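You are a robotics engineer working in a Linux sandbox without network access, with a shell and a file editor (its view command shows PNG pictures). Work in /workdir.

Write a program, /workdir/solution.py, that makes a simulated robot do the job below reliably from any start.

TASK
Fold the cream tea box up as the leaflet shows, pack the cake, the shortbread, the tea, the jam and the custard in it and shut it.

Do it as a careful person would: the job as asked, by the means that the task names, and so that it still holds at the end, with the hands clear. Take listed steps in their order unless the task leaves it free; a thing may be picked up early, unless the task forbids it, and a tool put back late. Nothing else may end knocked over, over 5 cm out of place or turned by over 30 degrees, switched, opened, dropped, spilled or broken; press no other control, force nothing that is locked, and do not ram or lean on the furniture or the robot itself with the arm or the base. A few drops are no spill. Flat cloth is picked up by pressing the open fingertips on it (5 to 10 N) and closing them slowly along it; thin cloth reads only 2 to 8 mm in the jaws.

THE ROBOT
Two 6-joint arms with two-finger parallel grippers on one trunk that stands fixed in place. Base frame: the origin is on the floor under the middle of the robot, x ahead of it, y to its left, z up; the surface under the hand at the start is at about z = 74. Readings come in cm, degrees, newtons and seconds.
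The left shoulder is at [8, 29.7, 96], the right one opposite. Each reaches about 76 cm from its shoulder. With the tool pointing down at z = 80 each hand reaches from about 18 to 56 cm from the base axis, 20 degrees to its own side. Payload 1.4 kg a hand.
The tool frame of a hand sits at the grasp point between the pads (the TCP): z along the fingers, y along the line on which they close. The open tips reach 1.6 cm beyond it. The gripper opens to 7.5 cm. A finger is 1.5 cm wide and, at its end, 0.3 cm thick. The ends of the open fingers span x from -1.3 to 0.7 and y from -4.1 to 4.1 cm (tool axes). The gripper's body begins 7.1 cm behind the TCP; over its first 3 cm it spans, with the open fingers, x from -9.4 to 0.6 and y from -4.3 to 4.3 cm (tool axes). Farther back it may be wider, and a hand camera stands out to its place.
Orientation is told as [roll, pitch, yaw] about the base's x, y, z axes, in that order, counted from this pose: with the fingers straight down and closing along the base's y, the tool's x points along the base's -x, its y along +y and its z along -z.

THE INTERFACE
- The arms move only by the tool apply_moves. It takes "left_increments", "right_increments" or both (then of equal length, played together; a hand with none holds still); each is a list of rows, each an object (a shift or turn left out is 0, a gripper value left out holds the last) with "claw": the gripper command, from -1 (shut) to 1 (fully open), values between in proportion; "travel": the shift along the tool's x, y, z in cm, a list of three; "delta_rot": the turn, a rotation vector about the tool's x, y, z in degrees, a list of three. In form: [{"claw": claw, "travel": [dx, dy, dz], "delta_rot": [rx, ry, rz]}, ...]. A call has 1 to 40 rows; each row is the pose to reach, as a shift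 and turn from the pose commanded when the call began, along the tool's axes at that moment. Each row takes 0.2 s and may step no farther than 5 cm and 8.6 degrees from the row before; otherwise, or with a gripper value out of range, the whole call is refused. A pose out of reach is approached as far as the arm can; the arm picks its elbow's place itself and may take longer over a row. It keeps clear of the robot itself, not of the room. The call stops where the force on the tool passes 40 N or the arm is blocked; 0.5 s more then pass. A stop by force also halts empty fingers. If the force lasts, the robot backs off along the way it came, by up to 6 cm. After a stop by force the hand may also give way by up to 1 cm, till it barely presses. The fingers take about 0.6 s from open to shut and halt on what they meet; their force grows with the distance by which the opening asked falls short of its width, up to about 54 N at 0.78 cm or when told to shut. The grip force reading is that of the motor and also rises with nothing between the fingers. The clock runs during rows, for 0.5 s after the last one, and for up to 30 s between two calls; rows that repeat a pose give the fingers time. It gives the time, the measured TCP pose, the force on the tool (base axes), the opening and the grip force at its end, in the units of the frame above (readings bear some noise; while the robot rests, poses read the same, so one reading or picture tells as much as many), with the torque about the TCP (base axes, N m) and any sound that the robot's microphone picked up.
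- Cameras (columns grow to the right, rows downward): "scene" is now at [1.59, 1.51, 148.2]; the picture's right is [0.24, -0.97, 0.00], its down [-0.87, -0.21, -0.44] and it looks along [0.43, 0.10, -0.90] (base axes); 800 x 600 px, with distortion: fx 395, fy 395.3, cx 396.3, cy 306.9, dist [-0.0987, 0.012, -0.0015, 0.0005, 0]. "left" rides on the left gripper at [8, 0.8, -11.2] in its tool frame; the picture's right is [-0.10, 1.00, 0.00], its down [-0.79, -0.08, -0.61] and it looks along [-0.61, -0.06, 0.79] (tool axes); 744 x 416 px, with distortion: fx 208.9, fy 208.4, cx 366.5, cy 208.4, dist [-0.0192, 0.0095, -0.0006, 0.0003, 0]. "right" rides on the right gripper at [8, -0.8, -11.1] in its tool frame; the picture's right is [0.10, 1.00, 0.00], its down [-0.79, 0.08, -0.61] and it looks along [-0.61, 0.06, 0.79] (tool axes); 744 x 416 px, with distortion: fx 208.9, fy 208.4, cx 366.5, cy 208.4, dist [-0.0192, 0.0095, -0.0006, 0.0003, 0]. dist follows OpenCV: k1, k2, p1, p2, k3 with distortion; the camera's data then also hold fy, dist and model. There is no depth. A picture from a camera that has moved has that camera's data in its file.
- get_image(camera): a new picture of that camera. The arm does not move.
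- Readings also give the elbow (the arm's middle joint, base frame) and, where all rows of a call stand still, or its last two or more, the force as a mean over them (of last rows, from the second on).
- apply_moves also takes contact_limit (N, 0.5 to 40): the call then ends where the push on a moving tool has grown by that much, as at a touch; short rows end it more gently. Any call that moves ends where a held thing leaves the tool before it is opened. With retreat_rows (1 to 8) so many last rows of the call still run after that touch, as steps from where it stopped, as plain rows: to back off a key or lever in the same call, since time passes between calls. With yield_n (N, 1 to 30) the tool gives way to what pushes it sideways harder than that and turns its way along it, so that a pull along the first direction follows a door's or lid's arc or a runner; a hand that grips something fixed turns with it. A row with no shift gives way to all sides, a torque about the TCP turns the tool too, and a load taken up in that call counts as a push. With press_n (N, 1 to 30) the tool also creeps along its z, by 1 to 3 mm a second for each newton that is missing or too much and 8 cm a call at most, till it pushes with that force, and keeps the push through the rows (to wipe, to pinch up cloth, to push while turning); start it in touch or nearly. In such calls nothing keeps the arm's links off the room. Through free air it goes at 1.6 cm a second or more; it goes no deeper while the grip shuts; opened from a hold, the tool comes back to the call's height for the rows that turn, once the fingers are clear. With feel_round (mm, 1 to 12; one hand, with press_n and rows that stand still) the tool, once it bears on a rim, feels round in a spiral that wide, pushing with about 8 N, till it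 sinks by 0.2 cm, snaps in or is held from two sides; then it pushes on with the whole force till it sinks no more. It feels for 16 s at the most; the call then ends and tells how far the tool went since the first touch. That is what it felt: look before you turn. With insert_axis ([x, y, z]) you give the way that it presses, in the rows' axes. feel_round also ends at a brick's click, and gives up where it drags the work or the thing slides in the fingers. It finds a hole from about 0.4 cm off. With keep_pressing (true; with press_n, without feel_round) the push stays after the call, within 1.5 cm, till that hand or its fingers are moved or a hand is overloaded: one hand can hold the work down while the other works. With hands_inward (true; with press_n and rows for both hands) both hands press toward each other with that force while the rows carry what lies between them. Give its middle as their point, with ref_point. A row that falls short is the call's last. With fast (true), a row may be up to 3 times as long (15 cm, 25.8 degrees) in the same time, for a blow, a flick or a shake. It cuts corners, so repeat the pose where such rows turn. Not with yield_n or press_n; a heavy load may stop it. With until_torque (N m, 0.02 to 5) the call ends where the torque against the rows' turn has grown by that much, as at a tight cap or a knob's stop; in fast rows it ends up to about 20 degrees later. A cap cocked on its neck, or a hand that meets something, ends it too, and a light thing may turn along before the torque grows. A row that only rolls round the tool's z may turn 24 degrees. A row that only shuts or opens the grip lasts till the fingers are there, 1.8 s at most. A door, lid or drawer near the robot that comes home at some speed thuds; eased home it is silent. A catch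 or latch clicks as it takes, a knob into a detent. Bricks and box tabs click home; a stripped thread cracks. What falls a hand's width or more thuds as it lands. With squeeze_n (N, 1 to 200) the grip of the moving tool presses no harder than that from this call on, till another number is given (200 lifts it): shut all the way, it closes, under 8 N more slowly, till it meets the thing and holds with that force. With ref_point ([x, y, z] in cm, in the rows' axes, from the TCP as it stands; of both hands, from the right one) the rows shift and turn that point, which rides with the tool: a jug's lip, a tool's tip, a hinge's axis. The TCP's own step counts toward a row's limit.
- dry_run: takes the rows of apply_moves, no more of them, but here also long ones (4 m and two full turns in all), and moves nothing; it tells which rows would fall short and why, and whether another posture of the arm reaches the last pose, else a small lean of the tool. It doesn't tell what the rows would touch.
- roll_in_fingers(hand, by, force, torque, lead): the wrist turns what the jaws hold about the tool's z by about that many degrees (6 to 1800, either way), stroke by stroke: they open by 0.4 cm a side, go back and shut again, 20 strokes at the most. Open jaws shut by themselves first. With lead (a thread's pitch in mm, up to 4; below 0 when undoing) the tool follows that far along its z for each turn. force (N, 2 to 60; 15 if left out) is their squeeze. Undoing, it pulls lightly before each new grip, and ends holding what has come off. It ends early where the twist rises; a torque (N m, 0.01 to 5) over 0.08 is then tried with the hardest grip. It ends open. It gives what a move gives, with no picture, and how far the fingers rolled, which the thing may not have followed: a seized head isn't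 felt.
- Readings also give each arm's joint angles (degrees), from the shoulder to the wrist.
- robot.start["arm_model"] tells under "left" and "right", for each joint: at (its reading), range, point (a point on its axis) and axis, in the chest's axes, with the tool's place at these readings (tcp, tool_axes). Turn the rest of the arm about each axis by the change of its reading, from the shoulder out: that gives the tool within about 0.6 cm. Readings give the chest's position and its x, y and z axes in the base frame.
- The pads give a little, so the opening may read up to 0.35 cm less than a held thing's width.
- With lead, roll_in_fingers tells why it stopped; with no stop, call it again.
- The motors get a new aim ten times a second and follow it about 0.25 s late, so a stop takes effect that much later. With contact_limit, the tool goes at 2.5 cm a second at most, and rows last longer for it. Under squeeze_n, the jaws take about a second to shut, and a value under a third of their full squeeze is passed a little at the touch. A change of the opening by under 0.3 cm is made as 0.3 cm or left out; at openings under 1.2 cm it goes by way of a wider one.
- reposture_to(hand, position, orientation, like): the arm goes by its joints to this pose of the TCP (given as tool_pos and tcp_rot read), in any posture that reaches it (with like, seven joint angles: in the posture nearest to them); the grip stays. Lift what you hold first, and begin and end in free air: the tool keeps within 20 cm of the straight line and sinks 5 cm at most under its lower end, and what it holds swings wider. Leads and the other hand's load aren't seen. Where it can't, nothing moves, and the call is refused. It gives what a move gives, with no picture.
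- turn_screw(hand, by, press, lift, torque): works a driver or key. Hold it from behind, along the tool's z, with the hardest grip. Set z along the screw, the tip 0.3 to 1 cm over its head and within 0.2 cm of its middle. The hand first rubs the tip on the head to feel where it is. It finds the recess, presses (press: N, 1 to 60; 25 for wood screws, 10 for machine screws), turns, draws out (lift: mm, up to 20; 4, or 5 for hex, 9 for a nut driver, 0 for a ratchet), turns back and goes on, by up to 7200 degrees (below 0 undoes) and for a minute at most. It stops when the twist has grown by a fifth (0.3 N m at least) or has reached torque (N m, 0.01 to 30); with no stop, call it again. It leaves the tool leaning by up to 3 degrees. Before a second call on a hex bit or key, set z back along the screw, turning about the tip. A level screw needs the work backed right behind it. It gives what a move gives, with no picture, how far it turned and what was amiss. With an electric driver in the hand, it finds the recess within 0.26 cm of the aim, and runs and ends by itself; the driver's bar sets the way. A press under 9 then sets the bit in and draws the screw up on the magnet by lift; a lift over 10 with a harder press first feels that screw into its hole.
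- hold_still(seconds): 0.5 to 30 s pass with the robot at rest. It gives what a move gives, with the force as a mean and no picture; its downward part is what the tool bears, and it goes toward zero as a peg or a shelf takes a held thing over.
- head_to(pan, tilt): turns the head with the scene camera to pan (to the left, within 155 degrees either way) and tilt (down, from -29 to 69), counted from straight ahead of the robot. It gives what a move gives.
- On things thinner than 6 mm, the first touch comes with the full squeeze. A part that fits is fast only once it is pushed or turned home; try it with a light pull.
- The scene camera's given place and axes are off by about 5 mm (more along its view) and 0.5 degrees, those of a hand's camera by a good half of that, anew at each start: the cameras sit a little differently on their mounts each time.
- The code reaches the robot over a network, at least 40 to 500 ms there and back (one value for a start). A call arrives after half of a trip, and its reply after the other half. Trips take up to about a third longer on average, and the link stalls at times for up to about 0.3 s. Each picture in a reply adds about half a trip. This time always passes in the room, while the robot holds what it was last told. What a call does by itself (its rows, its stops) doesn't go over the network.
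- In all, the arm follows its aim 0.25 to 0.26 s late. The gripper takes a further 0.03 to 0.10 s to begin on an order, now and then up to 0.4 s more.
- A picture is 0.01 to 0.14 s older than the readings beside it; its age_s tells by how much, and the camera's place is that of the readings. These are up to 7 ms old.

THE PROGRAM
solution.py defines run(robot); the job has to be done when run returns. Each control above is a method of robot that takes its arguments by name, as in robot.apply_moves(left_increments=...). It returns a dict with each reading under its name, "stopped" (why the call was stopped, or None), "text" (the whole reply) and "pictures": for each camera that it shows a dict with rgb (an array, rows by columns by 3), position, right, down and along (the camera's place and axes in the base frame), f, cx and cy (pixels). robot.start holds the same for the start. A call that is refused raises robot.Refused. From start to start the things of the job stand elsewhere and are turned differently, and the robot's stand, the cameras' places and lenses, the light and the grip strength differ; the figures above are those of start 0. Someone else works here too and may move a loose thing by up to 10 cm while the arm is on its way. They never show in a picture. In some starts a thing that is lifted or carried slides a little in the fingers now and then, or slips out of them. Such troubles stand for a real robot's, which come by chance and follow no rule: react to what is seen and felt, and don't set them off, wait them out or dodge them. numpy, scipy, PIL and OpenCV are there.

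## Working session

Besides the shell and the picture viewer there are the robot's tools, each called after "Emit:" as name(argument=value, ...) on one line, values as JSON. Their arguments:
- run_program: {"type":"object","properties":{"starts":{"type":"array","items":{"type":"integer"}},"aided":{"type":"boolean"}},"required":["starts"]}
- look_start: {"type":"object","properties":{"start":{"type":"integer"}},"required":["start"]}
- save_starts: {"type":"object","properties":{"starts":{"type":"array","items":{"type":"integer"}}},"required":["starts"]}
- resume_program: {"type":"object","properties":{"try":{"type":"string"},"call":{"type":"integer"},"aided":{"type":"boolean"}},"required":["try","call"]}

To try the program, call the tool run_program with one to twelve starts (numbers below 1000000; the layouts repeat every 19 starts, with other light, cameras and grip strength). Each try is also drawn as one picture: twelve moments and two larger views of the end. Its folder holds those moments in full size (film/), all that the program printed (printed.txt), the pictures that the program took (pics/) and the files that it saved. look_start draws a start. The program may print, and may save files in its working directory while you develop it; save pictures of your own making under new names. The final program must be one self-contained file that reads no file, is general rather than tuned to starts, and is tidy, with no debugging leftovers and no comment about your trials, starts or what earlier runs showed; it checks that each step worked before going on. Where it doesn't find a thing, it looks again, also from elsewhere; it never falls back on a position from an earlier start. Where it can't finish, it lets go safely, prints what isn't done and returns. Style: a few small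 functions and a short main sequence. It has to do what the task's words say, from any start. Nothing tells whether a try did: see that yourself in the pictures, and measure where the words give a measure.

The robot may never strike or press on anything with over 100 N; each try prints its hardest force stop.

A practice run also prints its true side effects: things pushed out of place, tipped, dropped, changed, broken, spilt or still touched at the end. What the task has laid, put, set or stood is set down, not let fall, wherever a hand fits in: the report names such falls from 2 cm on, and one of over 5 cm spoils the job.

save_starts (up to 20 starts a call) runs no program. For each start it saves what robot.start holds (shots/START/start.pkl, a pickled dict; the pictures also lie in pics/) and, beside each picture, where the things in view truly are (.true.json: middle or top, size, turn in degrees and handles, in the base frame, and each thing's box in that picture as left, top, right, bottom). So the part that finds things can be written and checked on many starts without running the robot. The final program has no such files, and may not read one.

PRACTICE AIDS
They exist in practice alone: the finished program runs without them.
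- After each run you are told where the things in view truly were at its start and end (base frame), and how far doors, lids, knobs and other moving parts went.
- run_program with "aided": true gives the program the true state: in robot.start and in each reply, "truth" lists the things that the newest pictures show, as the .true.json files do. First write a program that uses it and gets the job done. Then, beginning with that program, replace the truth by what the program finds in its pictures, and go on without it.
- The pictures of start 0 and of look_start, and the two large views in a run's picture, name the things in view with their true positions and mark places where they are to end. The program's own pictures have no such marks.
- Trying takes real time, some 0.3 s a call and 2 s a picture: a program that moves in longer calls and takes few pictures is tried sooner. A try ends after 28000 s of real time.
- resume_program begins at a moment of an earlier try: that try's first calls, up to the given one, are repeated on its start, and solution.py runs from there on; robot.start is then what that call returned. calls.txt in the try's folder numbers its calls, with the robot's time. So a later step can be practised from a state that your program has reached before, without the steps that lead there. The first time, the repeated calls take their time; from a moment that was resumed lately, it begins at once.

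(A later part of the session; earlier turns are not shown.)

```bash
cd /workdir; cat src/d_prep.py
```

```text
# ---------------------------------------------------------------- looking and getting ready

PARK = {'left': Way(np.array([25, 45, 98]), frame(DOWN, -X_AXIS)),
        'right': Way(np.array([22, -48, 98]), frame(DOWN, -X_AXIS))}
FINGERS_GIVE = 0.45
CLOSE_IN, FARTHER_OUT = 36.5, 39
FOLDING_Y, PACKING_Y = -11, -1


def park(rig, *hands):
    for hand in hands:
        rig.go(hand, PARK[hand.side]._replace(opening=hand.opening), 18)


def leaning(hand, point, camera=None, opening=0):
    """A waypoint with the fingers as nearly upright as the arm's reach allows, and the camera toward a given side."""
    return hand.leaned(Way(point, frame(DOWN, -hand.outward(point) if camera is None else camera), opening))


def let_go(rig):
    """Opens any pinch and lifts both hands off the work. A hand that is held up tries again after the other."""
    hands = list(rig.hands)
    for hand in itertools.islice(hands, 5):
        try:
            hand.opening = float(hand.reading('opening'))
            way = hand.aimed()._replace(opening=min(hand.opening + 1.5, OPEN))
            rig.move(hand, [way, hand.raised(way, 12)], 1.5, squeeze_n=200)
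        except (Stopped, rig.robot.Refused) as why:
            print(f'The {hand.side} hand was held up on its way out: {why}')
            hand.restart()
            hands.append(hand)


def attempt(rig, task, act):
    """What an action returns. If it is stopped, the hands let go."""
    try:
        return act()
    except Stopped as why:
        print(f'Stopped while trying to {task}: {why}')
        let_go(rig)


def persist(rig, task, act, check, tries=5):
    """Acts until a check finds the task done."""
    for _ in range(tries):
        attempt(rig, task, act)
        if attempt(rig, task, check):
            return
    raise GiveUp(f'could not {task}')


def find_box(rig, names=(), guesses=()):
    """Seeks the box all over the table with the head camera, turning the head if need be."""
    belief = rig.belief
    park(rig, *rig.hands)
    for pan, tilt in ((3, 62), (-15, 62), (3, 50), (20, 62)):
        rig.note(rig.robot.head_to(pan=pan, tilt=tilt))
        camera = rig.picture('scene')
        pose, match = find_blank(camera, belief.x[Belief.ANGLES])
        if match > 0.3:
            belief.relocate(pose)
            if belief.bears_out([camera], names, guesses):
                return
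    raise GiveUp('could not find the box')


def look(rig, hand, names=(), guesses=()):
    """Measures the box anew with the head's and a hand's camera. The named creases may have moved far."""
    belief = rig.belief
    belief.loosen(Belief.POSE, [0.5, 0.5, 0.025])
    belief.loosen(Belief.ANGLES, np.where(np.abs(belief.x[Belief.ANGLES]) > 0.1, 0.025, 0.01) * belief.loose)
    if not belief.bears_out([rig.picture('scene'), rig.picture(hand.side)], names, guesses):
        find_box(rig, names, guesses)


def calibrate(rig, hand, views):
    """Learns an arm's errors from pictures of the flat blank. A view is an offset from the box and a heading."""
    def take(offset, heading):
        point = rig.spot(0, 0) + offset
        rig.go(hand, leaning(hand, point, spin(Z_AXIS, heading) @ -hand.outward(point), OPEN), offset[2])
        camera = rig.picture(hand.side)
        rig.belief.fit([camera])
        rig.belief.fit_fingertips(camera)

    for view in views:
        attempt(rig, 'look at the blank', lambda: take(view[:3], view[3]))


def press(rig, hand, way, newtons, height=9):
    """Sets the fingertips on the card and leaves them pressing."""
    rig.reach(hand, way.shifted(1.2 * Z_AXIS), height)
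    rig.move(hand, [way] + [way.pressing(newtons * k) for k in (0.25, 0.5, 0.75, 1)], 1, 2)


def rolled(rig, point, roll):
    """A waypoint for shut fingers, with the hand rolled about the box's X by so many degrees."""
    x = rig.belief.box()[1][:, 0]
    return Way(point, spin(x, roll) @ frame(DOWN, -x))


def hold(rig, hand, x, y, roll, newtons=20):
    """Pins the card to the table, unless the hand is doing that there already."""
    point = rig.spot(x, y, CARD)
    if not hand.torque.any() or np.linalg.norm((hand.where() - point)[:2]) > 1:
        other, side = (rig.right, -1) if hand is rig.left else (rig.left, 1)
        if side * (other.where() - point) @ rig.belief.box()[1][:, 1] < 19:
            rig.go(other, leaning(other, rig.spot(0, y + 24 * side, 12), -X_AXIS, other.opening), 12)
        press(rig, hand, rolled(rig, point, roll), newtons)


def feel(rig, hand, x, y):
    """Learns how high the fingertips truly are by touching the flat blank."""
    press(rig, hand, leaning(hand, rig.spot(x, y, CARD)), 10, 5)
    rig.belief.fit_touch(hand.side, TABLE + CARD - 0.12)
    rig.rise(hand, 5)


def drag_box(rig, goal):
    """Slides the card under both hands' fingertips to a place, and squares it up on the way."""
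    def tips():
        return np.array([complex(*hand.where()[:2]) for hand in rig.hands])

    centre, yaw, goal = complex(*rig.belief.x[:2]), rig.belief.x[2], complex(*goal)
    grips = (tips() - centre) * np.exp(-1j * yaw)
    for _ in range(9):
        now, plans = centre + grips * np.exp(1j * yaw), {}
        distance = np.abs(goal + grips - now).max()
        if distance < 0.5:
            break
        share = min(1, 5 / distance)
        steps = centre + share * (goal - centre) + grips * np.exp(1j * yaw * (1 - share)) - now
        headings = steps / np.maximum(np.abs(steps), 0.5)
        for hand, step, heading, roll in zip(rig.hands, steps, headings, (-20, 20)):
            loaded = hand.aimed()._replace(force=np.array([5 * heading.real, 5 * heading.imag, -11]))
            way = rolled(rig, loaded.point + [step.real, step.imag, 0], roll)._replace(force=loaded.force)
            plans[hand] = hand.rows([loaded]) + hand.rows([way], abs(step) / 5.5 + 0.001)
        rig.play(plans)
        reached = tips() - FINGERS_GIVE * headings
        yaw = np.angle(np.diff(reached) / np.diff(grips))[0]
        centre = (reached - grips * np.exp(1j * yaw)).mean()
        rig.belief.x[Belief.POSE] = centre.real, centre.imag, yaw
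    rig.play({hand: hand.rows([hand.aimed()._replace(point=hand.where()).pressing(11)]) for hand in rig.hands})


def slide_box(rig, goal, lead):
    """Brings the box to a place, square to the robot, with the left hand at Y = lead."""
    def there():
        return (np.abs(rig.belief.x[Belief.POSE] - [*goal, 0]) < [0.9, 1.5, 0.06]).all()

    def act():
        for hand, y, roll in zip(rig.hands, (lead, lead - 21), (-20, 20)):
            hold(rig, hand, np.clip(35 - rig.spot(0, y)[0], -5, 5), y, roll, 11)
        rig.belief.loosen(Belief.POSE, [0.7, 0.7, 0.04])
        if np.linalg.norm(rig.belief.x[:2] - goal) < 4:
            drag_box(rig, np.add(goal, [0, -4]))  # card that only turns slips under the fingers
        drag_box(rig, goal)
        for hand in rig.hands:
            rig.rise(hand, 9)

    def check():
        park(rig, rig.left)
        look(rig, rig.right)
        return there()

    if not there():
        persist(rig, 'slide the box into place', act, check, 8)


# ---------------------------------------------------------------- moving treats

GRASP_HEIGHT = 0.5
CLEAR_OF_BOX, CLEAR_OF_CHEST, UPRIGHT_REACH = 18.5, 26.5, 46
CHEST_RIM, CHEST_MARGIN = (13.6, 83.9 - TABLE), 2.5
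HAND_POINTS = np.vstack([part + k * (np.roll(part, shift, 0) - part)
                         for part in hand_shape(OPEN) for shift in (1, 2, 4) for k in (0, 0.33, 0.67)])


def seek(rig, treat, camera=None):
    """Finds a treat with the head camera, else with the left hand's from above several places."""
    hand = rig.left
    if camera is None:
        park(rig, hand)
    pose = find_treat(camera or rig.picture('scene'), treat)
    for place in ((30, 28), (44, 28), (44, 12), (30, 12), (36, -2)):
        if pose is None:
            rig.go(hand, leaning(hand, np.r_[place, TABLE + 18], None, OPEN), 18)
            pose = find_treat(rig.picture(hand.side), treat)
    if pose is None:
        raise GiveUp(f'could not find the {treat.name}')
    rig.treats[treat] = pose


def room_for(rig, way, treat):
    """How far the open hand, coming down to a waypoint, stays from the chest, the table and the other treats."""
    points = HAND_POINTS @ way.axes.T + way.tcp() - TABLE * Z_AXIS
    room = [np.hypot(*np.maximum(points[:, ::2] - CHEST_RIM, 0).T).min() - CHEST_MARGIN,
            points[HAND_POINTS[:, 2] < 0, 2].min() - 0.5]
    for other, pose in rig.treats.items():
        if other != treat:
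            local = (points - [*pose[:2], 0]) @ turn(Z_AXIS * pose[2])
            room.append(np.linalg.norm(np.maximum(np.abs(local) - np.multiply(other.size, [0.5, 0.5, 1]), 0), axis=1).min())
    return min(room)


def nudge(rig, hand, treat):
    """Pushes a far treat's end, so that it turns lengthwise to the arm."""
    pose = rig.treats[treat]
    middle = np.r_[pose[:2], TABLE + 0.9]
    out = hand.outward(middle)
    along, across = (axis * np.sign(axis @ out) for axis in turn(Z_AXIS * pose[2]).T[:2])
    end = middle + along * (treat.size[0] / 2 - 1.2) - across * treat.size[1] / 2
    way = leaning(hand, end + 2.5 * across, np.cross(Z_AXIS, out))
    rig.reach(hand, way.shifted(3 * Z_AXIS - 4.5 * across))
    rig.trace(hand, [way.shifted(-k * across) for k in (4.5, 3, 1.5, 0, 2)], 1)


def grasp(rig, hand, treat):
    """The most upright and least crowded waypoint at which the open fingers straddle a treat."""
    pose, choices = rig.treats[treat], []
    point = np.r_[pose[:2], TABLE + GRASP_HEIGHT]
    out = hand.outward(point)
    headings, rolls = (range(0, 360, 15), [0]) if treat.is_round() else ((0, 180), range(-21, 22, 3))
    for heading in headings:
        along, across = (turn(Z_AXIS * pose[2]) @ spin(Z_AXIS, heading)).T[:2]
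        if along @ out > -0.35:
            for pitch, roll in np.radians(list(itertools.product(range(-24, 53, 3), rolls))):
                fingers, lean = DOWN + np.tan(pitch) * along + np.tan(roll) * across, abs(pitch) + 2.2 * abs(roll)
                way = Way(point + 0.75 * lean * Z_AXIS, frame(fingers, -along), OPEN)
                crowding = max(0, 1.5 - room_for(rig, way, treat))
                choices.append((lean + crowding - 0.1 * along @ out, way))
    for _, way in sorted(choices, key=lambda choice: choice[0]):
        if hand.solve(way.shifted(1.5 * out)) is not None:
            return way
    nudge(rig, hand, treat)
    raise Stopped(f'the {treat.name} had to be turned first')


def holds(hand, treat):
    return abs(hand.reading('opening') - treat.size[1]) < 0.7


def pick(rig, hand, treat):
    """Looks at a treat from just above and closes on it. Returns the waypoint that it hangs from."""
    for _ in range(4):
        expected = rig.treats[treat]
        rig.reach(hand, grasp(rig, hand, treat).shifted(3.8 * Z_AXIS), 8)
        seen = find_treat(rig.picture(hand.side), treat)
        if seen is None:
            seek(rig, treat)
            continue
        rig.treats[treat] = seen
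        if np.linalg.norm((seen - expected)[:2]) < 2.5:
            way = grasp(rig, hand, treat)
            rig.reach(hand, way.shifted(3.5 * Z_AXIS), 0)
            rig.trace(hand, [way.shifted(k * Z_AXIS) for k in (1.5, 0)], 1)
            hand.opening = 0
            rig.move(hand, [way._replace(opening=0)], rest=8, squeeze_n=3.5)
            along = unit(way.axes[:, 0] * [1, 1, 0])
            offset = along * (along @ (way.point - hand.where())) - (hand.where()[2] - TABLE) * Z_AXIS
            return way._replace(opening=0, on=TIP + way.axes.T @ offset)
    raise Stopped(f'the {treat.name} is not where it was seen')


def put(rig, hand, treat, way, height):
    """Carries a treat over at a height and sets it down. False if it got away before that."""
    for step in (lambda: rig.rise(hand, height), lambda: rig.reach(hand, way.shifted((height - 1) * Z_AXIS), height),
                 lambda: rig.trace(hand, [way.shifted(k * Z_AXIS) for k in (2.5, 0.8, -0.1)], 1)):
        step()
        if not holds(hand, treat):
            return False
    hand.opening = float(hand.reading('opening'))
    way = way._replace(opening=hand.opening + 0.9)
    rig.move(hand, [way], rest=3)
    rig.move(hand, [way.shifted(3 * Z_AXIS), hand.raised(way, height)], 1.5, squeeze_n=200)
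    return True


def table_room(camera):
    """For each cell of a 1 cm grid, how far it lies inside the table's edge."""
    wood = table_map(camera, likeness(camera, *WOOD_COLOUR), 1, 0) > 0.5
    wood = cv2.morphologyEx(wood.astype(np.uint8), cv2.MORPH_OPEN, np.ones((3, 3)))
    table = max(cv2.findContours(wood, cv2.RETR_EXTERNAL, cv2.CHAIN_APPROX_SIMPLE)[0], key=cv2.contourArea)
    return cv2.distanceTransform(cv2.fillConvexPoly(0 * wood, cv2.convexHull(table), 1), cv2.DIST_L2, 5)


def is_handy(rig, places, margin=0):
    """Whether treats at these places are clear of the work on the box, and in reach of the upright left hand."""
    reach = np.linalg.norm(places - rig.left.chain.points[0, :2], axis=-1)
    return (places - margin > (CLEAR_OF_CHEST, CLEAR_OF_BOX)).all(-1) & (reach < UPRIGHT_REACH - margin)


def set_aside(rig, treat, room):
    """Moves a treat to a handy place on the table, well apart from the others. A leaning hand needs a far one."""
    hand = rig.left
    way = pick(rig, hand, treat)
    places = table_grid(1, 0)
    places = places[(room > 4.5) & is_handy(rig, places[..., :2], 1.5)]
    others = np.array([pose[:2] for other, pose in rig.treats.items() if other != treat])
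    apart = np.linalg.norm(places[:, None, :2] - others, axis=2).min(1)
    merit = 20 * np.minimum(apart, 9) + places[:, 0] * np.sign(way.axes[2, 2] + 0.95) - np.abs(places[:, 1] - 30)
    for place in places[np.argsort(-merit)]:
        swing = frame(DOWN, -hand.outward(place)) @ frame(DOWN, way.axes[:, 0]).T
        goal = way._replace(point=place, axes=swing @ way.axes)
        if all(hand.solve(goal.shifted(k * Z_AXIS)) is not None for k in (0, 5)):
            return put(rig, hand, treat, goal, 4.5)
    put(rig, hand, treat, way._replace(point=np.r_[rig.treats[treat][:2], TABLE]), 4.5)


def clear_the_way(rig):
    """Finds the treats, and sets aside those that are in the way of the work or too far off to be packed."""
    park(rig, rig.left)
    camera = rig.picture('scene')
    for treat in TREATS:
        seek(rig, treat, camera)
    room, shoulder = table_room(camera), rig.left.chain.points[0, :2]
    for treat in sorted(TREATS, key=lambda treat: np.linalg.norm(rig.treats[treat][:2] - shoulder)):
        if not is_handy(rig, rig.treats[treat][:2]):
            persist(rig, f'set the {treat.name} aside', lambda: set_aside(rig, treat, room),
                    lambda: seek(rig, treat) or is_handy(rig, rig.treats[treat][:2]))


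def get_ready(rig):
    """Finds the blank, learns the arms' errors, makes room and slides the blank to where both hands reach it."""
    find_box(rig)
    calibrate(rig, rig.right, [(0, -6, 12, 0), (0, -10, 6, 60), (0, -12, 6, -60), (0, 0, 5, 0)])
    park(rig, rig.right)
    calibrate(rig, rig.left, [(0, 18, 12, 0), (-2, 16, 6, 60), (0, 14, 6, -50)])
    clear_the_way(rig)
    slide_box(rig, (CLOSE_IN, FOLDING_Y), 11)
    calibrate(rig, rig.right, [(6, -4, 4, 0), (-3, 4, 4, 70), (2, -14, 5, 70), (-3, -22, 5, -70)])
    for x, y in ((0, -20), (0, -3)):
        feel(rig, rig.right, x, y)
    park(rig, rig.right)
    calibrate(rig, rig.left, [(5, 12, 5, -70), (-4, 8, 5, 70), (-4, 4, 4, 0)])
    feel(rig, rig.left, 0, 11)
    look(rig, rig.left)
```

```bash
cd /workdir; cat src/e_fold.py src/f_pack.py src/g_main.py
```

```text
# ---------------------------------------------------------------- folding

class Bend(NamedTuple):
    """How far, how hard and how long a crease is bent, and the least angle at which it must stay."""
    end: float
    newtons: float
    seconds: float
    need: float


SIDE, WING, FLAP = Bend(150, 17, 30, 86), Bend(163, 4, 15, 90), Bend(110, 4, 0, 40)
EARS = {'front': Bend(158, 1, 4, 76), 'back': Bend(165, 1, 10, 86)}


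def inspect(rig, hand, y, names, guesses, camera=-X_AXIS):
    """Draws a hand back to where it hides nothing, and measures creases. Returns the sum of their angles."""
    rig.go(hand, leaning(hand, rig.spot(1, y, 12), camera, hand.opening), 10)
    look(rig, hand, names, guesses)
    return sum(map(rig.belief.angle, names))


class Crease:
    """A level crease of a panel, with waypoints in the plane across it: out from the crease, and up."""

    def __init__(self, rig, name, along=0):
        _, point, out, outline = BLANK.PANELS[name]
        axes, lengthwise = rig.belief.box()[1], np.abs([out[1], out[0], 0])
        self.length = ((np.array(outline) - point) @ out).max() - 0.3 * (name == 'inner')
        self.origin = rig.spot(*point, CARD / 2) + along * axes @ lengthwise
        self.out, self.camera = axes @ [*out, 0], -axes @ lengthwise
        self.outer = np.sign(frame(DOWN, self.camera)[:, 1] @ self.out)

    def way(self, place, gap, finger, roll=0, force=(0, 0)):
        """Puts a fingertip (1 the outer, -1 the inner) at a place, with the hand rolled inward by so many radians."""
        axes = frame(self.out * np.sin(roll) + DOWN * np.cos(roll), self.camera)
        return Way(self.origin + place[0] * self.out + place[1] * Z_AXIS, axes, gap,
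                   np.array([0, self.outer * finger * gap / 2, 1.6]), force[0] * self.out + force[1] * Z_AXIS)

    def span(self, inner, outer, force=(0, 0)):
        """Puts both fingertips at their places."""
        gap = np.subtract(outer, inner)
        return self.way(inner, np.hypot(*gap), -1, np.arctan2(gap[1], gap[0]), force)


def polar(radius, degrees):
    return radius * np.array([np.cos(np.radians(degrees)), np.sin(np.radians(degrees))])


def pry(rig, hand, crease, start, end=54):
    """Bends a flat panel up: one finger presses behind the crease, the other catches the edge, and the hand rolls."""
    edge = polar(crease.length, start)
    back, bite = min(2.2, 6.85 - edge[0]), min(0.9, edge[1] + 0.2)

    def stance(degrees, opening=0):
        span = polar(crease.length, degrees) + [back - 0.2, 0]
        gap, roll = np.sqrt(span @ span - bite ** 2), np.arctan2(span[1], span[0]) - np.arcsin(bite / np.hypot(*span))
        return crease.way((0.2 - back, CARD / 2), max(gap, opening), -1, roll, (0, -20))._replace(opening=opening)

    astride, pinch = crease.way((OPEN / 4 - back, CARD / 2), OPEN, -0.5, -0.03), stance(start)
    press(rig, hand, astride, 20, 7)
    rig.move(hand, [pinch._replace(opening=2 * abs(pinch.on[1]) - 0.35)], 1, 2, squeeze_n=200)
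    hand.opening = 0
    rig.move(hand, [stance(degrees) for degrees in np.linspace(start + 2, end, 10)], 1.5, squeeze_n=12)
    hand.opening = float(hand.reading('opening'))
    rig.move(hand, [stance(end, OPEN), astride.pressing(20)], 1.5, squeeze_n=200)
    rig.rise(hand, 8)


def crease_over(rig, hand, crease, start, bend):
    """Pushes a raised panel over with the outer finger, first by its edge, then by its face, and holds it there."""
    edge, radius, end = polar(crease.length, start), crease.length - 1.4, bend.end
    low = np.clip(edge[1] - 1.8, 0.2, radius)

    def face(degrees, off=0.2, push=4):
        return crease.way(polar(radius, degrees) + polar(off, degrees - 90), 3, 1, force=polar(push, degrees + 90))

    rig.reach(hand, crease.way(edge + [1.2, 1], OPEN, 1), 7)
    rig.trace(hand, [crease.way((edge[0] + 1.2, low), OPEN, 1)])
    ways = [crease.way((edge[0], low), OPEN, 1, force=(push, 0)) for push in (0, -4)]
    for degrees in np.arange(start + 8, 75, 8):
        out, up = polar(crease.length, degrees)
        ways.append(crease.way((out, min(low + up - edge[1], radius)), 5, 1, force=(-4, 2)))
    rig.move(hand, ways, 0.7)
    push = 3
    for degrees in np.r_[np.arange(90, end - 5, 11), end]:
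        for _ in range(3 if 105 < degrees < 140 else 1):
            way = face(degrees, push=push)
            rig.trace(hand, [way])
            if degrees < 105 or np.linalg.norm(hand.where(way.on) - way.point) < 0.6:
                break
            push = min(push + 1.2, 8)
    rig.move(hand, [face(end, push=bend.newtons)], 1)
    rig.wait(bend.seconds)
    rig.move(hand, [face(degrees, 0.4, 0) for degrees in np.linspace(end, 92, 5)]
             + [crease.way((1.5, up), 3, 1) for up in (radius + 1, 8)])


def fold_panel(rig, name, along, holder, bend):
    """Creases a flat panel with the right hand till it stays up at an angle, while the left one holds the card."""
    ends = itertools.count(bend.end, 6)

    def act():
        hold(rig, rig.left, *holder)
        crease, angle = Crease(rig, name, along), max(rig.belief.angle(name), 0)
        if angle < 11:
            pry(rig, rig.right, crease, angle)
        else:
            crease_over(rig, rig.right, crease, max(angle, 15), bend._replace(end=min(next(ends), 174)))

    def check():
        aside, camera = {SIDE: (-15, -Y_AXIS), WING: (-32, -Y_AXIS), FLAP: (-34, -X_AXIS)}[bend]
        ears = [child for child in BLANK.NAMES if BLANK.PANELS[child][0] == name]
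        shapes = [(angle, *[ear] * len(ears)) for angle in range(0, 115, 4)
                  for ear in ((0, -15, -30, -45) if ears and angle > 75 else (0,))]
        inspect(rig, rig.right, aside, [name] + ears, shapes, camera)
        return rig.belief.angle(name) > bend.need

    persist(rig, f'fold the {name}', act, check, 8)


def swing_ear(rig, hand, s, t, bend):
    """Swings an ear in, pinches it against its side and sets that upright again. s and t are the signs of its X and Y."""
    box = rig.belief.box()[1]
    axes = frame(DOWN * np.cos(0.58) - t * box[:, 1] * np.sin(0.58), t * box[:, 1])
    outer = np.sign(axes[:, 1] @ box[:, 0]) * s

    def way(inward, ahead, gap, finger, z=1.6, force=(0, 0)):
        """Puts a finger's leading edge so far inward of the ear's crease, and ahead of it along the unfolded ear."""
        return Way(rig.spot(s * (9.65 - inward), t * (7.82 + ahead), z), axes, gap,
                   np.array([-0.6, outer * finger * gap / 2, 1.6]), box @ [-s * force[0], t * force[1], 0])

    def arc(degrees, radius, finger):
        ahead, inward = polar(radius, degrees) + polar(1, degrees - 90) * [0.5, 0.15]
        gap = 4 if finger > 0 else inward + np.interp(degrees, (120, 135), (3.3, 0.25))
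        return way(inward, ahead, gap, finger, force=polar(bend.newtons, -degrees))

    rig.reach(hand, way(-5, 2.8, 7, 1, 6.5), 8)
    rig.trace(hand, [way(-5, 2.8, 7, 1), way(-3, 3.6, 5.5, 1)], 1)
    rig.trace(hand, [arc(degrees, 4.7, 1) for degrees in (0, 15, 30, 45, 60, 75, 90, 100, 110)], 3)
    rig.move(hand, [arc(75, 4.7, 1), arc(50, 4.9, 1), way(3, 6, 4, 1), way(1.8, 6, 5.1, -1)])
    for group in ((40, 70, 90), (105, 120), np.linspace(135, bend.end, 3)):
        rig.trace(hand, [arc(degrees, np.interp(degrees, (70, 135), (2.8, 4.2)), -1) for degrees in group], 3)
    rig.wait(bend.seconds)
    rig.move(hand, [arc(degrees, 4.2, -1).pressing(0) for degrees in (145, 130, 110, 90, 65)] + [way(3.8, 3.5, 7, -1, 8)])
    if t > 0:
        rig.move(hand, [way(-2.6, -4, 0, 1, 8)])
        rig.trace(hand, [way(inward, -4, 0, 1, 4.1, (1, 0)) for inward in (-2.6, -1.4, -0.4)], 1)
        rig.move(hand, [way(-2, -4, 0, 1, z) for z in (4.1, 8)])


def fold_ears(rig, hand, helper, holder, end):
    """Folds in the two ears at the front or the back end."""
    t, bend = 1 if end == 'front' else -1, EARS[end]
    for s, side in ((1, 'left'), (-1, 'right')):
        name = f'{side} {end} ear'

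        def act():
            hold(rig, helper, *holder)
            swing_ear(rig, hand, s, t, bend)

        persist(rig, f'fold the {name}', act, lambda: inspect(rig, hand, 16 * t, [name], range(-50, 115, 5)) > bend.need)


def scoop_front(rig, hand):
    """Scoops the front up with the outer finger and bends it over the ears."""
    crease = Crease(rig, 'front')
    rig.reach(hand, crease.way((12.3, 2), OPEN, 1, -0.7), 8)
    rig.trace(hand, [crease.way(place, OPEN, 1, -0.7) for place in ((12.3, 0.25), (11.9, -0.4))], 1)
    rig.move(hand, [crease.way((9.2, -0.4), OPEN, 1, -0.7)], 1)
    rig.move(hand, [crease.way(polar(9, degrees), OPEN - degrees / 29, 1, degrees / 290 - 0.7)
                    for degrees in (10, 20, 30, 45, 60, 75, 85)], 1.5)
    arc = [crease.way(polar(4.1, degrees) + [0.8, 5.4], 4.5, 1, -0.4) for degrees in (115, 135, 155, 175)]
    rig.trace(hand, arc)
    rig.wait(3)
    rig.move(hand, arc[::-1] + [crease.way(place, 4.5, 1, -0.4) for place in ((4, 9), (6, 12))])


def inner_point(front, curl, off=0.2):
    """In the front crease's plane: where to push the inner wall, which is curled over by so many degrees."""
    return (polar(5.31, front) + polar(0.67, front + min(0.7 * curl, 85))
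            + polar(np.interp(curl, (50, 90), (3.3, 3.9)), front + curl) + polar(off, front + curl - 90))


def roll_front(rig, hand):
    """Rolls the inner wall over the ears with the inner finger, while the outer one backs the front wall."""
    crease = Crease(rig, 'front')
    start, rest = rig.belief.angle('front'), rig.belief.angle('top') + rig.belief.angle('inner')

    def level(front, curl, off=0.2, push=0):
        place = inner_point(front, curl, off)
        gap = min(6, np.interp(curl, (110, 145), (1.4, 0.4)) - place[0]) if curl > 100 else 6
        return crease.way(place, gap, -1, force=(0, -push))

    def cupped(curl):
        place = inner_point(87, curl)
        return crease.span(place, (0.45, min(3.8, place[1])), (0, -2))

    curls = np.arange(155, max(rest + 13, 47), -14)[::-1]
    if rest < 75:
        rig.reach(hand, level(start, rest, 2.5).shifted(Z_AXIS), 12)
        rig.trace(hand, [level(*angles) for angles in np.linspace((start, rest), (max(start, 76), max(rest + 8, 42)), 3)], 1)
        ways = [level(np.interp(curl, (60, 130), (78, 87)), curl, push=2) for curl in curls]
    else:
        behind = [crease.way(polar(4, front) + [0.3, 0], OPEN, 1, -0.75) for front in np.linspace(start, 87, 3)]
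        rig.reach(hand, behind[0].shifted(3.5 * crease.out), 12)
        rig.trace(hand, behind)
        ways = [cupped(curl) for curl in np.r_[min(rest, 125), curls[:-1], 155]]
    for way in ways:
        rig.trace(hand, [way], squeeze_n=10)
        if (hand.where(way.on) - way.point)[2] > 1.6:
            raise Stopped('the inner wall is caught on the ears')


def lock_tabs(rig, hand):
    """Pinches the walls together, so that the tabs are over their slots, and wipes the inner wall down."""
    crease, clicks, hand.opening = Crease(rig, 'front'), rig.clicks, 0
    for height, squeeze in ((1.7, 8), (1.7, 18), (1.8, 30), (2, 38), (2.2, 46), (2.4, 54)):
        if hand.reading('opening') > 0.95:
            rig.move(hand, [crease.way((-0.35, height), 0, 0)], 1, 10, squeeze_n=squeeze)
    if not 0.7 < hand.reading('opening') < 1.3:
        raise Stopped('the two walls are not together between the fingers')
    for newtons in (10, 16, 22):
        if rig.clicks == clicks:
            rig.move(hand, [crease.way((-0.35, 0.3), 0, 0, force=(0, -newtons))], 1, 3, squeeze_n=15)


def release_front(rig, hand, helper):
    """Opens the fingers wide inside the box and lifts them out, while the other hand holds the box down."""
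    crease, hand.opening = Crease(rig, 'front'), float(hand.reading('opening'))
    rig.move(helper, [helper.aimed().pressing(20)])
    hand.trim = np.zeros(6)
    low, gap = hand.where()[2] - TABLE, max(hand.opening, 1.5)
    stages = ((0.4, low, gap), (0.9, low + 0.5, 7), (0.9, max(low + 2, 8), 7))
    rig.move(hand, [crease.way((out, up), gap, 1) for out, up, gap in stages], 1.5, squeeze_n=200)


def seat_tabs(rig, hand):
    """Presses the front wall's top down, so that the tabs go right home."""
    way = leaning(hand, rig.spot(0, 7.6, 5.6), rig.belief.box()[1][:, 1], 1.5)
    rig.reach(hand, way.shifted(1.2 * Z_AXIS))
    for newtons in (3, 12, 20, 26):
        rig.move(hand, [way.pressing(newtons)], 1, 3)
    rig.rise(hand, 10)


FRONT = ['front', 'top', 'inner']
FRONT_SHAPES = [(0, top, 0) for top in range(0, 30, 5)] + [(90, 90, 90), (90, 79, 101)] + [
    (front, 0.6 * curl, 0.4 * curl) for front in range(20, 91, 10) for curl in range(20, 150, 15)]


def lift_front_edge(rig, holder):
    """Pries the front's free edge off the table, so that a finger will get under it."""
    def act():
        hold(rig, rig.right, *holder)
        pry(rig, rig.left, Crease(rig, 'inner', -2.3), max(rig.belief.angle('top'), next(lifts)), 62)

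    lifts = itertools.count(0, 4)
    for _ in range(3):
        attempt(rig, 'lift the front edge', act)
        if inspect(rig, rig.left, 22, ['top'], range(0, 40, 2)) > 4:
            break


def fold_front(rig, holder):
    """Raises the front wall and rolls it over the ears till its tabs click."""
    belief, hand, scoops, rig.clicks = rig.belief, rig.left, itertools.count(), 0

    def slope():
        return sum(map(belief.angle, FRONT))

    def stands():
        return inspect(rig, hand, 16, FRONT, FRONT_SHAPES) > 220 and belief.angle('front') > 84

    def act():
        if slope() < 20 and next(scoops):
            lift_front_edge(rig, holder)
        hold(rig, rig.right, *holder)
        if slope() < 55:
            return scoop_front(rig, hand)
        try:
            roll_front(rig, hand)
            lock_tabs(rig, hand)
        except Stopped as why:
            print(f'Stopped while rolling the front wall over: {why}')
        release_front(rig, hand, rig.right)
        if stands():
            seat_tabs(rig, hand)

    persist(rig, 'lock the front wall', act, lambda: stands() and rig.clicks, 10)
    belief.lock(FRONT + ['left side', 'right side', 'left front ear', 'right front ear'])


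def fold_tray(rig):
    """The leaflet's steps 2 to 5: sides up, ears in, front wall up and rolled over."""
    at_front, at_back = (-2.5, 11, -20), (-2.5, -6.8, 30)
    lift_front_edge(rig, at_back)
    for name, x in (('left side', CLOSE_IN), ('right side', FARTHER_OUT)):
        slide_box(rig, (x, FOLDING_Y), 11)
        fold_panel(rig, name, -4.5, at_front, SIDE)
    fold_ears(rig, rig.right, rig.left, at_front, 'back')
    clear_the_way(rig)
    fold_ears(rig, rig.left, rig.right, at_back, 'front')
    fold_front(rig, at_back)


LID = ['back', 'lid']
LIFTED_SHAPES = [(back, lid) for back in range(0, 40, 3) for lid in range(0, 40 - back, 6)]


def lid_point(back, lid, reach, off=0):
    """In the back crease's plane: the point so far along the lid, and so far off its outer face."""
    return polar(5.31, back) + polar(reach, back + lid) + polar(off + CARD / 2, back + lid - 90)


def lift_lid(rig, hand):
    """Takes the flap and creases the back wall with it, so that the lid stays clear of the table."""
    hold(rig, rig.left, -2.5, 0, -20)
    crease = Crease(rig, 'back')

    def way(back, gap, depth=2.6):
        slope = min(back - 36, 35)
        return crease.way(lid_point(back, 0, 15.3, -CARD / 2) + polar(depth, slope + 90), gap, 0, np.radians(slope))

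    start = max(rig.belief.angle('back'), 0)
    rig.reach(hand, way(start, 4, 6), 8)
    rig.trace(hand, [way(start, 4)])
    rig.move(hand, [way(start, 0)], rest=4, squeeze_n=8)
    rig.move(hand, [way(back, 0) for back in np.linspace(start, 64, 9)])
    rig.move(hand, [way(back, 0) for back in (55, 45, 35, 25, 18)] + [way(18, 3), way(18, 3, 7)], squeeze_n=200)


def crease_lid(rig):
    """Creases the flap, the wings and the back wall while the lid can still be pressed on the table."""
    clear_the_way(rig)
    slide_box(rig, (FARTHER_OUT, PACKING_Y), 1)
    fold_panel(rig, 'flap', -2, (-2.5, -4.5, -25), FLAP)
    for name, x in (('right wing', FARTHER_OUT), ('left wing', CLOSE_IN)):
        slide_box(rig, (x, PACKING_Y), 1)
        fold_panel(rig, name, -24.3, (-2.1, -9.3, -22, 28), WING)
    persist(rig, 'raise the back wall', lambda: lift_lid(rig, rig.right),
            lambda: inspect(rig, rig.right, -36, LID, LIFTED_SHAPES) > 13)


# ---------------------------------------------------------------- packing and shutting

def pack_treat(rig, treat):
    hand = rig.left
    way = pick(rig, hand, treat)
    swing = frame(DOWN, -rig.belief.box()[1][:, 0]) @ frame(DOWN, way.axes[:, 0]).T
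    if put(rig, hand, treat, way._replace(point=rig.spot(*treat.berth, CARD), axes=swing @ way.axes), 7.5):
        del rig.treats[treat]


def pack(rig):
    park(rig, rig.right)
    clear_the_way(rig)
    look(rig, rig.left)
    for treat in TREATS:
        persist(rig, f'pack the {treat.name}', lambda: pack_treat(rig, treat),
                lambda: treat not in rig.treats or seek(rig, treat))
    look(rig, rig.left)


def swing_lid(rig, hand, helper):
    """Scoops the lid up and over till its wings catch behind the ears. The other hand keeps the box from sliding."""
    front, back = Crease(rig, 'front'), Crease(rig, 'back')

    def way(wall, lid, off=0.3):
        roll = np.interp(wall + lid, (40, 100, 160), (-0.9, -0.7, -0.65))
        return back.way(lid_point(wall, lid, np.interp(wall + lid, (40, 100), (12, 7.5)), off), 0, 0, roll)

    rig.go(helper, front.way((2.5, 3.5), 0, 0, -0.7), 9)
    rig.settle(helper, front.way((0.6, 3.5), 0, 0, -0.7))
    rig.go(hand, back.way((23.5, 1.2), 0, 0, -0.9), 16)
    rig.move(hand, [back.way((18.5, 1.2), 0, 0, -0.9), way(15, 0, 3), way(30, 3, 2.5), way(45, 5, 1.2),
                    way(60, 8), way(75, 11), way(88, 15)])
    rig.trace(hand, [way(89, 30), way(89, 45)])
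    rig.trace(hand, [way(89, 56), way(89, 64), way(89, 68, 0.1)], 1)


def tuck_flap(rig, hand, helper):
    """Cups the lid's corner, bends the flap in behind the front wall and presses the lid home."""
    front, back = Crease(rig, 'front'), Crease(rig, 'back')

    def cup(lid, flap, off=0, newtons=0):
        corner = lid_point(89, lid, 15.3, -CARD / 2) * [-1, 1] - [16.3, 0]
        top = corner + polar(-2, 91 - lid) + polar(CARD / 2 + off, 181 - lid)
        face = corner + polar(2.7, 91 - lid - flap) + polar(CARD / 2 + off, 181 - lid - flap)
        return front.span(top, face, (-newtons, 0))

    rig.move(hand, [front.way((5, 4), 0, 0, -0.7), front.way((6, 12), 2, 0, -0.5), cup(64, 55, 2)])
    rig.settle(hand, cup(68, 55, 1.5))
    rig.trace(hand, [cup(69, 55)], 1, 1)
    rig.move(helper, [helper.aimed().shifted(1.5 * Z_AXIS), back.way((2.5, 7), 0, 0, -0.5), back.way((1.5, 4), 0, 0, -0.5)])
    rig.settle(helper, back.way((1.5, 4), 0, 0, -0.5))
    rig.trace(helper, [back.way((-0.3, 4.2), 0, 0, -0.5, (-2, 0))], 1, 1)
    rig.trace(hand, [cup(*angles, newtons=2) for angles in
                     ((68, 75), (68, 95), (68, 108), (68, 118), (75, 116), (81, 112))], 1, 1)
    rig.trace(hand, [front.span(top, face, (0, -2)) for top, face in
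                     (((-3.8, 7.0), (-1.4, 5.5)), ((-3.9, 6.2), (-0.7, 5.5)), ((-3.9, 5.7), (1.0, 5.5)),
                      ((-3.5, 5.3), (1.4, 4.6)))], 1, 1)
    rig.rise(hand, 12)
    rig.move(helper, [back.way((3, 8), 0, 0, -0.5)])


LID_SHAPES = [(back, lid) for back in range(20, 91, 10) for lid in range(0, 91, 10)] + [(88, 75), (88, 86)]


def shut(rig):
    """The leaflet's steps 6 to 8: back wall up, wings and flap in, lid shut."""
    def slope():
        return sum(map(rig.belief.angle, LID))

    def act():
        if slope() < 168:
            swing_lid(rig, rig.right, rig.left)
            tuck_flap(rig, rig.left, rig.right)
        else:
            press(rig, rig.left, leaning(rig.left, rig.spot(0, 5.8, 5.6), -X_AXIS), 8, 12)

    def check():
        park(rig, rig.right)
        rig.belief.expect('flap', 88, 5)
        inspect(rig, rig.left, 17, LID, LID_SHAPES)
        return slope() > 177.5

    persist(rig, 'shut the lid', act, check)


# ---------------------------------------------------------------- the job

def run(robot):
    rig = Rig(robot)
    steps = [get_ready, fold_tray, crease_lid, pack, shut]
    try:
        while steps:
            steps[0](rig)
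            steps.pop(0)
        park(rig, *rig.hands)
        print('The box is folded, packed and shut.')
    except (GiveUp, Stopped, robot.Refused) as why:
        let_go(rig)
        print(f'Gave up: {why}. Not done:', ', '.join(step.__name__.replace('_', ' ') for step in steps))
```

```bash
cd /workdir; cat src/dev.py src/dbg.py build.py s.py p.sh; cat t20.py t13.py
```

```text
# ---- development helpers
import pickle, base64, zlib, time, sys
np.set_printoptions(suppress=True, precision=1, linewidth=250)
TRUTH, CALLS, LAST, DEV = {}, [0], {}, dict(depth=0, index=0, cheat=False, stop=999, first=0, quiet=False, t0=time.time())
def log(*a, show=False):
    text = re.sub(r'\[ ', '[', re.sub(r' +', ' ', ' '.join(map(str, a)))).replace(' ]', ']')
    if not DEV['quiet']: open('moves.log', 'a').write(text + '\n')
    if show: open('steps.log', 'a').write(text + '\n')
_print, DEV_LINE = print, sys._getframe().f_lineno - 12
def print(*a, **k):
    _print(*a, **k)
    if 'live' in DEV: log('>>', *a, show=True)
class Spy:
    def __init__(s, robot, calls=0):
        s.r, s.start = robot, robot.start; CALLS[0] = calls; s.eat(robot.start)
    def eat(s, r):
        for t in r.get('truth', []) or []: TRUTH[t['name'].replace('cream tea box ', '')] = {**t, 'call': CALLS[0]}
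    def __getattr__(s, name):
        f = getattr(s.r, name)
        if not callable(f) or name == 'Refused': return f
        def g(**kw):
            r = f(**kw); CALLS[0] += 1; s.eat(r)
            if name not in ('get_image', 'dry_run'):
                ex = [l for l in r['text'].split('\n') if l and not l.startswith(('left_', 'right_', 'chest', 'head', 'clock', 'left joints allow', 'right joints allow', 'stops so far'))]
                if ex: log('   !!', CALLS[0], where(), *[e.replace('; the commanded pose is now the measured one', '').replace(', approached as far as the arm can', '').replace(' (the readings are from after the stop)', '') for e in ex], show=True)
            return r
        return g
def where():
    f = sys._getframe()
    while f and (f.f_code.co_filename != where.__code__.co_filename or f.f_lineno >= DEV_LINE or f.f_code.co_name in ('play', 'move', 'trace', 'settle', 'reach', 'go', 'rise', 'wait', 'note', 'press', '<lambda>', 'resync')): f = f.f_back
    return f'{f.f_code.co_name}+{f.f_lineno - f.f_code.co_firstlineno}' if f else '?'
TN = {'front': 'front wall', 'top': 'wall top', 'inner': 'inner wall', 'back': 'back wall', 'flap': 'lid flap', 'left wing': 'left lid wing', 'right wing': 'right lid wing'}
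def tget(name): return TRUTH.get(TN.get(name, name)) or TRUTH.get(name)
def tang(name): return None if tget(name) is None else tget(name)['now']
def tpose():
    b = TRUTH['cream tea box']; return np.array([*b['centre'][:2], np.radians(b['yaw'] % 360 - 180)])
ab = lambda k: ''.join(w[0] for w in k.split()).upper() if ' ' in k else k
def changes():
    if 'cream tea box' not in TRUTH: return []
    box = TRUTH['cream tea box']; out = []
    if np.abs((tpose() - LAST.get('pose', 0)) * [1, 1, 10]).max() > .15: out += [str(tpose() * [1, 1, 57.3])]; LAST['pose'] = tpose()
    if box['tilt'] or box['centre'][2] > 74.35: out += [f"TILT {box['tilt']} z {box['centre'][2]}"]
    for n in BLANK.NAMES[1:]:
        if tang(n) is not None and abs(tang(n) - LAST.get(n, 0)) > (.4 if n in FRONT and tang('inner') > 80 else 1.5): out += [f'{ab(n)}:{tang(n):.0f}']; LAST[n] = tang(n)
    for t in TREATS:
        if t.name in TRUTH:
            c = np.array(TRUTH[t.name]['centre'])
            if np.abs(c - LAST.get(t.name, 0)).max() > .3: out += [t.name[:3], c, f"tilt{TRUTH[t.name]['tilt']}" if TRUTH[t.name]['tilt'] else '']; LAST[t.name] = c
    return out
def compare(rig, names=()):
    b = rig.belief
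    if 'cream tea box' not in TRUTH: return [b.x[:3] * [1, 1, 57.3]] + [f'{ab(n)}:{b.angle(n):.0f}' for n in names]
    stale = lambda n: '?' if tget(n)['call'] < CALLS[0] - 1 else ''
    return [tpose() * [1, 1, 57.3], 'err', (b.x[:3] - tpose()) * [1, 1, 57.3]] + [f'{ab(n)}:{tang(n):.0f}{stale(n)}/{b.angle(n):.0f}' for n in BLANK.NAMES[1:] if tang(n) is not None and (n in names or abs(tang(n) - b.angle(n)) > 7)]
def tips(rig, hand, tag=''):
    o, B = rig.belief.box(); w = float(hand.reading('opening')); a = hand.aimed()
    log(CALLS[0], tag, hand.side[0], 'aim', (a.point - o) @ B, 'tips', *[(hand.where([0, k * w / 2, 1.6]) - o) @ B for k in ((1, -1) if w > .5 else (0,))], 'F', (hand.reading('wrist_force') @ B).round(), 'w', w, hand.reading('gripper_force'), '|', *changes())
def frozen(rig):
    rig.belief.readings = {k: v for k, v in rig.belief.readings.items() if k not in ('pictures', 'text', 'truth')}
    robot, rig.robot = rig.robot, None
    def plain(o):
        if isinstance(o, (Rig, Hand, Belief, Chain)): return ('obj', type(o).__name__, id(o), {k: plain(v) for k, v in o.__dict__.items()})
        if isinstance(o, Treat): return ('treat', o.name)
        if isinstance(o, dict): return {plain(k): plain(v) for k, v in o.items()}
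        if isinstance(o, tuple) and hasattr(o, '_fields'): return ('nt', type(o).__name__, [plain(v) for v in o])
        if isinstance(o, tuple): return tuple(map(plain, o))
        return o
    d = pickle.dumps((plain(rig), CALLS[0], TRUTH)); rig.robot = robot; return d
def thaw(data):
    seen = {}
    def rich(o):
        tag = o[0] if isinstance(o, tuple) and o and isinstance(o[0], str) else ''
        if tag == 'obj':
            if o[2] not in seen:
                seen[o[2]] = x = object.__new__(globals()[o[1]]); x.__dict__.update({k: rich(v) for k, v in o[3].items()})
            return seen[o[2]]
        if tag == 'treat': return next(t for t in TREATS if t.name == o[1])
        if tag == 'nt': return globals()[o[1]](*[rich(v) for v in o[2]])
        if isinstance(o, dict): return {rich(k): rich(v) for k, v in o.items()}
        if isinstance(o, tuple): return tuple(map(rich, o))
        return o
    p, calls, truth = pickle.loads(data); return rich(p), calls, truth
def begin(robot):
    DEV.update(live=1, depth=0, index=0, first=0)
    if 'SAVED' not in globals() or robot.start['clock'] < .1: return _Rig(Spy(robot))
    DEV['first'], data = SAVED[min(SAVED, key=lambda c: abs(c - robot.start['clock']))]
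    rig, calls, truth = thaw(zlib.decompress(base64.b64decode(data))); TRUTH.update(truth); rig.robot = Spy(robot, calls)
    return rig
_Rig, _picture, _move, _look, _run = Rig, Rig.picture, Rig.move, look, run
def picture(rig, name):
    pic = rig.robot.get_image(camera=name)['pictures'][name]
    open(f'shot_{CALLS[0]:04d}_{name}.pkl', 'wb').write(pickle.dumps((name, {**pic, 'rgb': cv2.imencode('.png', pic['rgb'])[1]}, frozen(rig))))
    return rig.belief.view(name, pic)
def move(rig, hand, *a, **k):
    try: _move(rig, hand, *a, **k)
    finally: tips(rig, hand, where())
Rig.picture, Rig.move = picture, move
def load_shot(f):
    name, pic, fr = pickle.load(open(f, 'rb')); pic['rgb'] = cv2.imdecode(pic['rgb'], 1); rig, calls, truth = thaw(fr)
    TRUTH.clear(); TRUTH.update(truth); CALLS[0] = calls; return rig, name, pic
def look(rig, hand, names=(), guesses=()):
    before = frozen(rig); first = CALLS[0]; _look(rig, hand, names, guesses); b = rig.belief
    pickle.dump((first, CALLS[0], hand.side, names, list(guesses), before), open(f'look_{CALLS[0]:04d}.pkl', 'wb'))
    log('  look', CALLS[0], f'{b.share:.2f}', *compare(rig, names), show=True)
    if DEV['cheat']:
        for n in BLANK.NAMES[1:]:
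            if tang(n) is not None and tget(n)['call'] >= CALLS[0] - 1 and abs(tang(n) - b.angle(n)) > 5: b.expect(n, tang(n), 2)
class Enough(Exception): pass
def stage(f):
    def g(rig, *a, **k):
        if DEV['depth'] == 0:
            DEV['index'] += 1; i = DEV['index']
            if i < DEV['first']: return None
            open(f'mark_{i:02d}.pkl', 'wb').write(frozen(rig))
            if i >= DEV['stop']: raise Enough
        if DEV['depth'] == 0 and f.__name__ not in ('park', 'calibrate', 'feel', 'look') or f.__name__ == 'persist':
            log(f"#{DEV['index']}", a[0] if a and isinstance(a[0], str) else f.__name__, f"c{CALLS[0]} t{rig.belief.readings['clock']:.0f}", show=True)
        DEV['depth'] += 1
        try: return f(rig, *a, **k)
        finally: DEV['depth'] -= 1
    return g
for _n in ('find_box', 'calibrate', 'park', 'clear_the_way', 'slide_box', 'feel', 'look', 'persist', 'lift_front_edge'): globals()[_n] = stage(globals()[_n])
def run(robot):
    global Rig
    rig = begin(robot)
    class Given(_Rig):
        def __new__(cls, robot):
            global Rig
            Rig = _Rig; return rig
    Rig = Given
    try: _run(robot)
    except Enough: pass
    log('end', CALLS[0], f"t{rig.belief.readings['clock']:.0f} real {time.time() - DEV['t0']:.0f} cpu {time.process_time():.0f}", *compare(rig), show=True)
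import pickle,json,time
from PIL import Image
np.set_printoptions(suppress=True,precision=2,linewidth=170)
def overlay(b,cam,zoom=1,crop=None):
    b.seat(cam);e=Edges(cam,b.placed(),np.ones(15,bool));im=(cam.rgb*(0.75+.25*cam.free[...,None])).astype(np.uint8)
    im=cv2.resize(im,None,fx=zoom,fy=zoom,interpolation=cv2.INTER_CUBIC)
    if len(e.kind):
        f,t=e.search(np.full(len(e.kind),3.))
        for uv,k,ff,tt in zip(e.uv,e.kind,f,t):
            c=[(0,255,0),(0,120,255),(255,0,255),(255,255,0)][k] if tt>.1 and abs(ff)<1.5 else (255,0,0)
            cv2.circle(im,tuple(np.round((uv+.5)*zoom-.5).astype(int)),1,c,-1)
    return im
import glob
def load_look(f):
    first,last,side,names,guesses,before=pickle.load(open(f,'rb'));d=f.rsplit('/',1)[0];cams=[]
    shots=[load_shot(g) for c in range(first+1,last+1) for g in glob.glob(f'{d}/shot_{c:04d}_*.pkl')]
    rig=thaw(before)[0];return rig,names,guesses,[(n,p) for _,n,p in shots]
def truthful(rig):
    for n in BLANK.NAMES[1:]:
        if tang(n) is not None: rig.belief.expect(n,tang(n),1)
def sheet(tiles,cols,name='v/a.png'):
    h=max(t.shape[0] for t in tiles);w=max(t.shape[1] for t in tiles);tiles=[np.pad(t,((0,h-t.shape[0]),(0,w-t.shape[1]),(0,0))) for t in tiles]
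    while len(tiles)%cols: tiles.append(tiles[0]*0)
    Image.fromarray(np.vstack([np.hstack(tiles[i:i+cols]) for i in range(0,len(tiles),cols)])).save(name)
def redo(rig,names,guesses):
    global find_box
    kept,find_box=find_box,lambda *a:None
    _look(rig,rig.left,names,guesses);find_box=kept
"""build.py [key=value ...] [RUN:START:MARK ...] [EXP]: writes solution.py (and m.py); 'final' writes the clean one"""
import sys,glob,base64,zlib,pickle,os
core=''.join(open(f).read() for f in sorted(glob.glob('src/[a-z]_*.py')))
dev=open('src/dev.py').read()
open('m.py','w').write(core+dev+open('src/dbg.py').read())
if sys.argv[1:]==['final']: open('solution.py','w').write(core)
elif len(sys.argv)>1:
    out=core+dev;saved={}
    for a in sys.argv[1:]:
        if '=' in a: k,v=a.split('=');out+=f"DEV[{k!r}] = {v}\n"
        elif ':' in a:
            r,s,i=map(int,a.split(':'));d=f'runs/{r:03d}_start{s}';data=open(f'{d}/mark_{i:02d}.pkl','rb').read();p,call,_=pickle.loads(data)
            saved[p[3]['belief'][3]['readings']['clock']]=i,base64.b64encode(zlib.compress(data));print('resume',d[5:],'call',call)
        else: out+=open(f'ex/{a}.py').read()
    open('solution.py','w').write(out+(f"SAVED={saved!r}\n" if saved else ''))
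"""s.py RUN [START ...]: brief per-start account; with starts the steps log from a mark on"""
import sys,glob,re,os
run=int(sys.argv[1])
for d in sorted(glob.glob(f'runs/{run:03d}_start*'),key=lambda d:int(d.split('start')[1])):
    if not os.path.exists(d+'/steps.log'): print(d,'no log'); continue
    L=open(d+'/steps.log').read().split('\n'); out=[]; cur=None
    for l in L:
        if l.startswith('#'):
            m=re.match(r'#(\d+) (.*) c(\d+) t',l); cur=[m[1],m[2],m[3],[]]; out.append(cur)
        elif l.startswith(' look') and cur: cur[3].append(l)
        elif (l.startswith('>>') or l.startswith(' !!')) and cur: cur[3].append(l)
    print('==',d[5:],[l for l in L if l.startswith('end')][:1] and [l for l in L if l.startswith('end')][0][:40])
    for i,name,c,ls in out:
        looks=[l for l in ls if l.startswith(' look')]; other=[l for l in ls if not l.startswith(' look') and 'click' not in l and 'left the tool' not in l]
        usual=2 if re.search('side|wing|flap|front wall',name) else 1
        bad=[l for l in looks if any(abs(int(a)-int(b))>12 and n not in('top','inner') for n,a,b in re.findall(r'(\w+):(-?\d+)/(-?\d+)',l))]
        if len(looks)>usual or other or bad:
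            print(f' #{i} {name} c{c}:',' | '.join(' '.join(re.findall(r'\w+:-?\d+\??/-?\d+',l)[:3]) or re.search(r'\[.*?\]',l)[0] for l in looks))
            for l in dict.fromkeys(other): print('    ',l[:150])
#!/bin/bash
# p.sh RUN_DIR from to [grep -v pattern]
awk -v a=$2 -v b=$3 '($1>=a && $1<=b) || (($1=="look"||$1=="!!") && $2>=a && $2<=b)' /workdir/runs/$1/moves.log | grep -v -E "${4:-hold\+|inspect\+}" | cut -c1-175
"""t20.py RUN_DIR treat calls: treat detection in saved shots, with picture"""
from m import *
import sys
d=sys.argv[1];t=next(t for t in TREATS if t.name==sys.argv[2]);tiles=[]
for c in sys.argv[3:]:
    f=glob.glob(f'runs/{d}/shot_{int(c):04d}_*.pkl')[0];rig,name,pic=load_shot(f);cam=rig.belief.view(name,pic)
    im=likeness(cam,t.low,t.high);true=np.array(TRUTH[t.name]['centre'])
    m_,p=fit_treat(cam,im,t,true[:2]);print(c,name,'true',true,'found',find_treat(cam,t),'at truth %.2f'%m_,p,'expected',rig.treats.get(t))
    uv=cam.project(true+[0,0,t.size[2]/2]).astype(int);print('  colour',against_wood(cam)[uv[1]-3:uv[1]+4,uv[0]-3:uv[0]+4].reshape(-1,3).mean(0),t.low,t.high)
    a=(cam.rgb*(.6+.4*cam.free[...,None])).astype(np.uint8);b=np.repeat((im*255*(.5+.5*cam.free)).astype(np.uint8)[...,None],3,2)
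    cv2.circle(b,tuple(uv),3,(255,0,0),-1);tiles+=[cv2.resize(x,(600,int(600*x.shape[0]/x.shape[1]))) for x in (a,b)]
sheet(tiles,2)
from m import *
import glob,sys
def err(t,pose,T):
    d=pose[:2]-T['centre'][:2];a=0 if t.is_round() else (np.degrees(pose[2])-T['yaw']+90)%180-90
    return f"{d[0]:5.1f}{d[1]:5.1f}{a:4.0f}"
for d in sorted(glob.glob('runs/062_*')):
    rig,name,pic=load_shot(sorted(glob.glob(d+'/shot_*scene.pkl'))[0]);c=rig.belief.view(name,pic);t0=time.time()
    print(d[-7:],*[f'{t.name[:3]} {err(t,p,TRUTH[t.name])} {q:.2f} |' for t in TREATS for p,q in [find_treat(c,t)]],round(time.time()-t0,2))
    o=[]
    for t,f in zip(TREATS,sorted(glob.glob(d+'/shot_*left.pkl'))[-5:]):
        rig,name,pic=load_shot(f);c=rig.belief.view(name,pic);p,q=find_treat(c,t);o.append(f'{t.name[:3]} {err(t,p,TRUTH[t.name])} {q:.2f} |')
    print('   hand',*o)
for n in range(19):
    s=pickle.load(open(f'shots/{n}/start.pkl','rb'));b=Belief(s);c=b.view('scene',s['pictures']['scene']);T={t['name']:t for t in json.load(open(f'shots/{n}/pics/000_scene.true.json'))['things']}
    print(f'{n:7d}',*[f'{t.name[:3]} {err(t,p,T[t.name]) if t.name in T else "      hidden  "} {q:.2f} |' for t in TREATS for p,q in [find_treat(c,t)]])
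```

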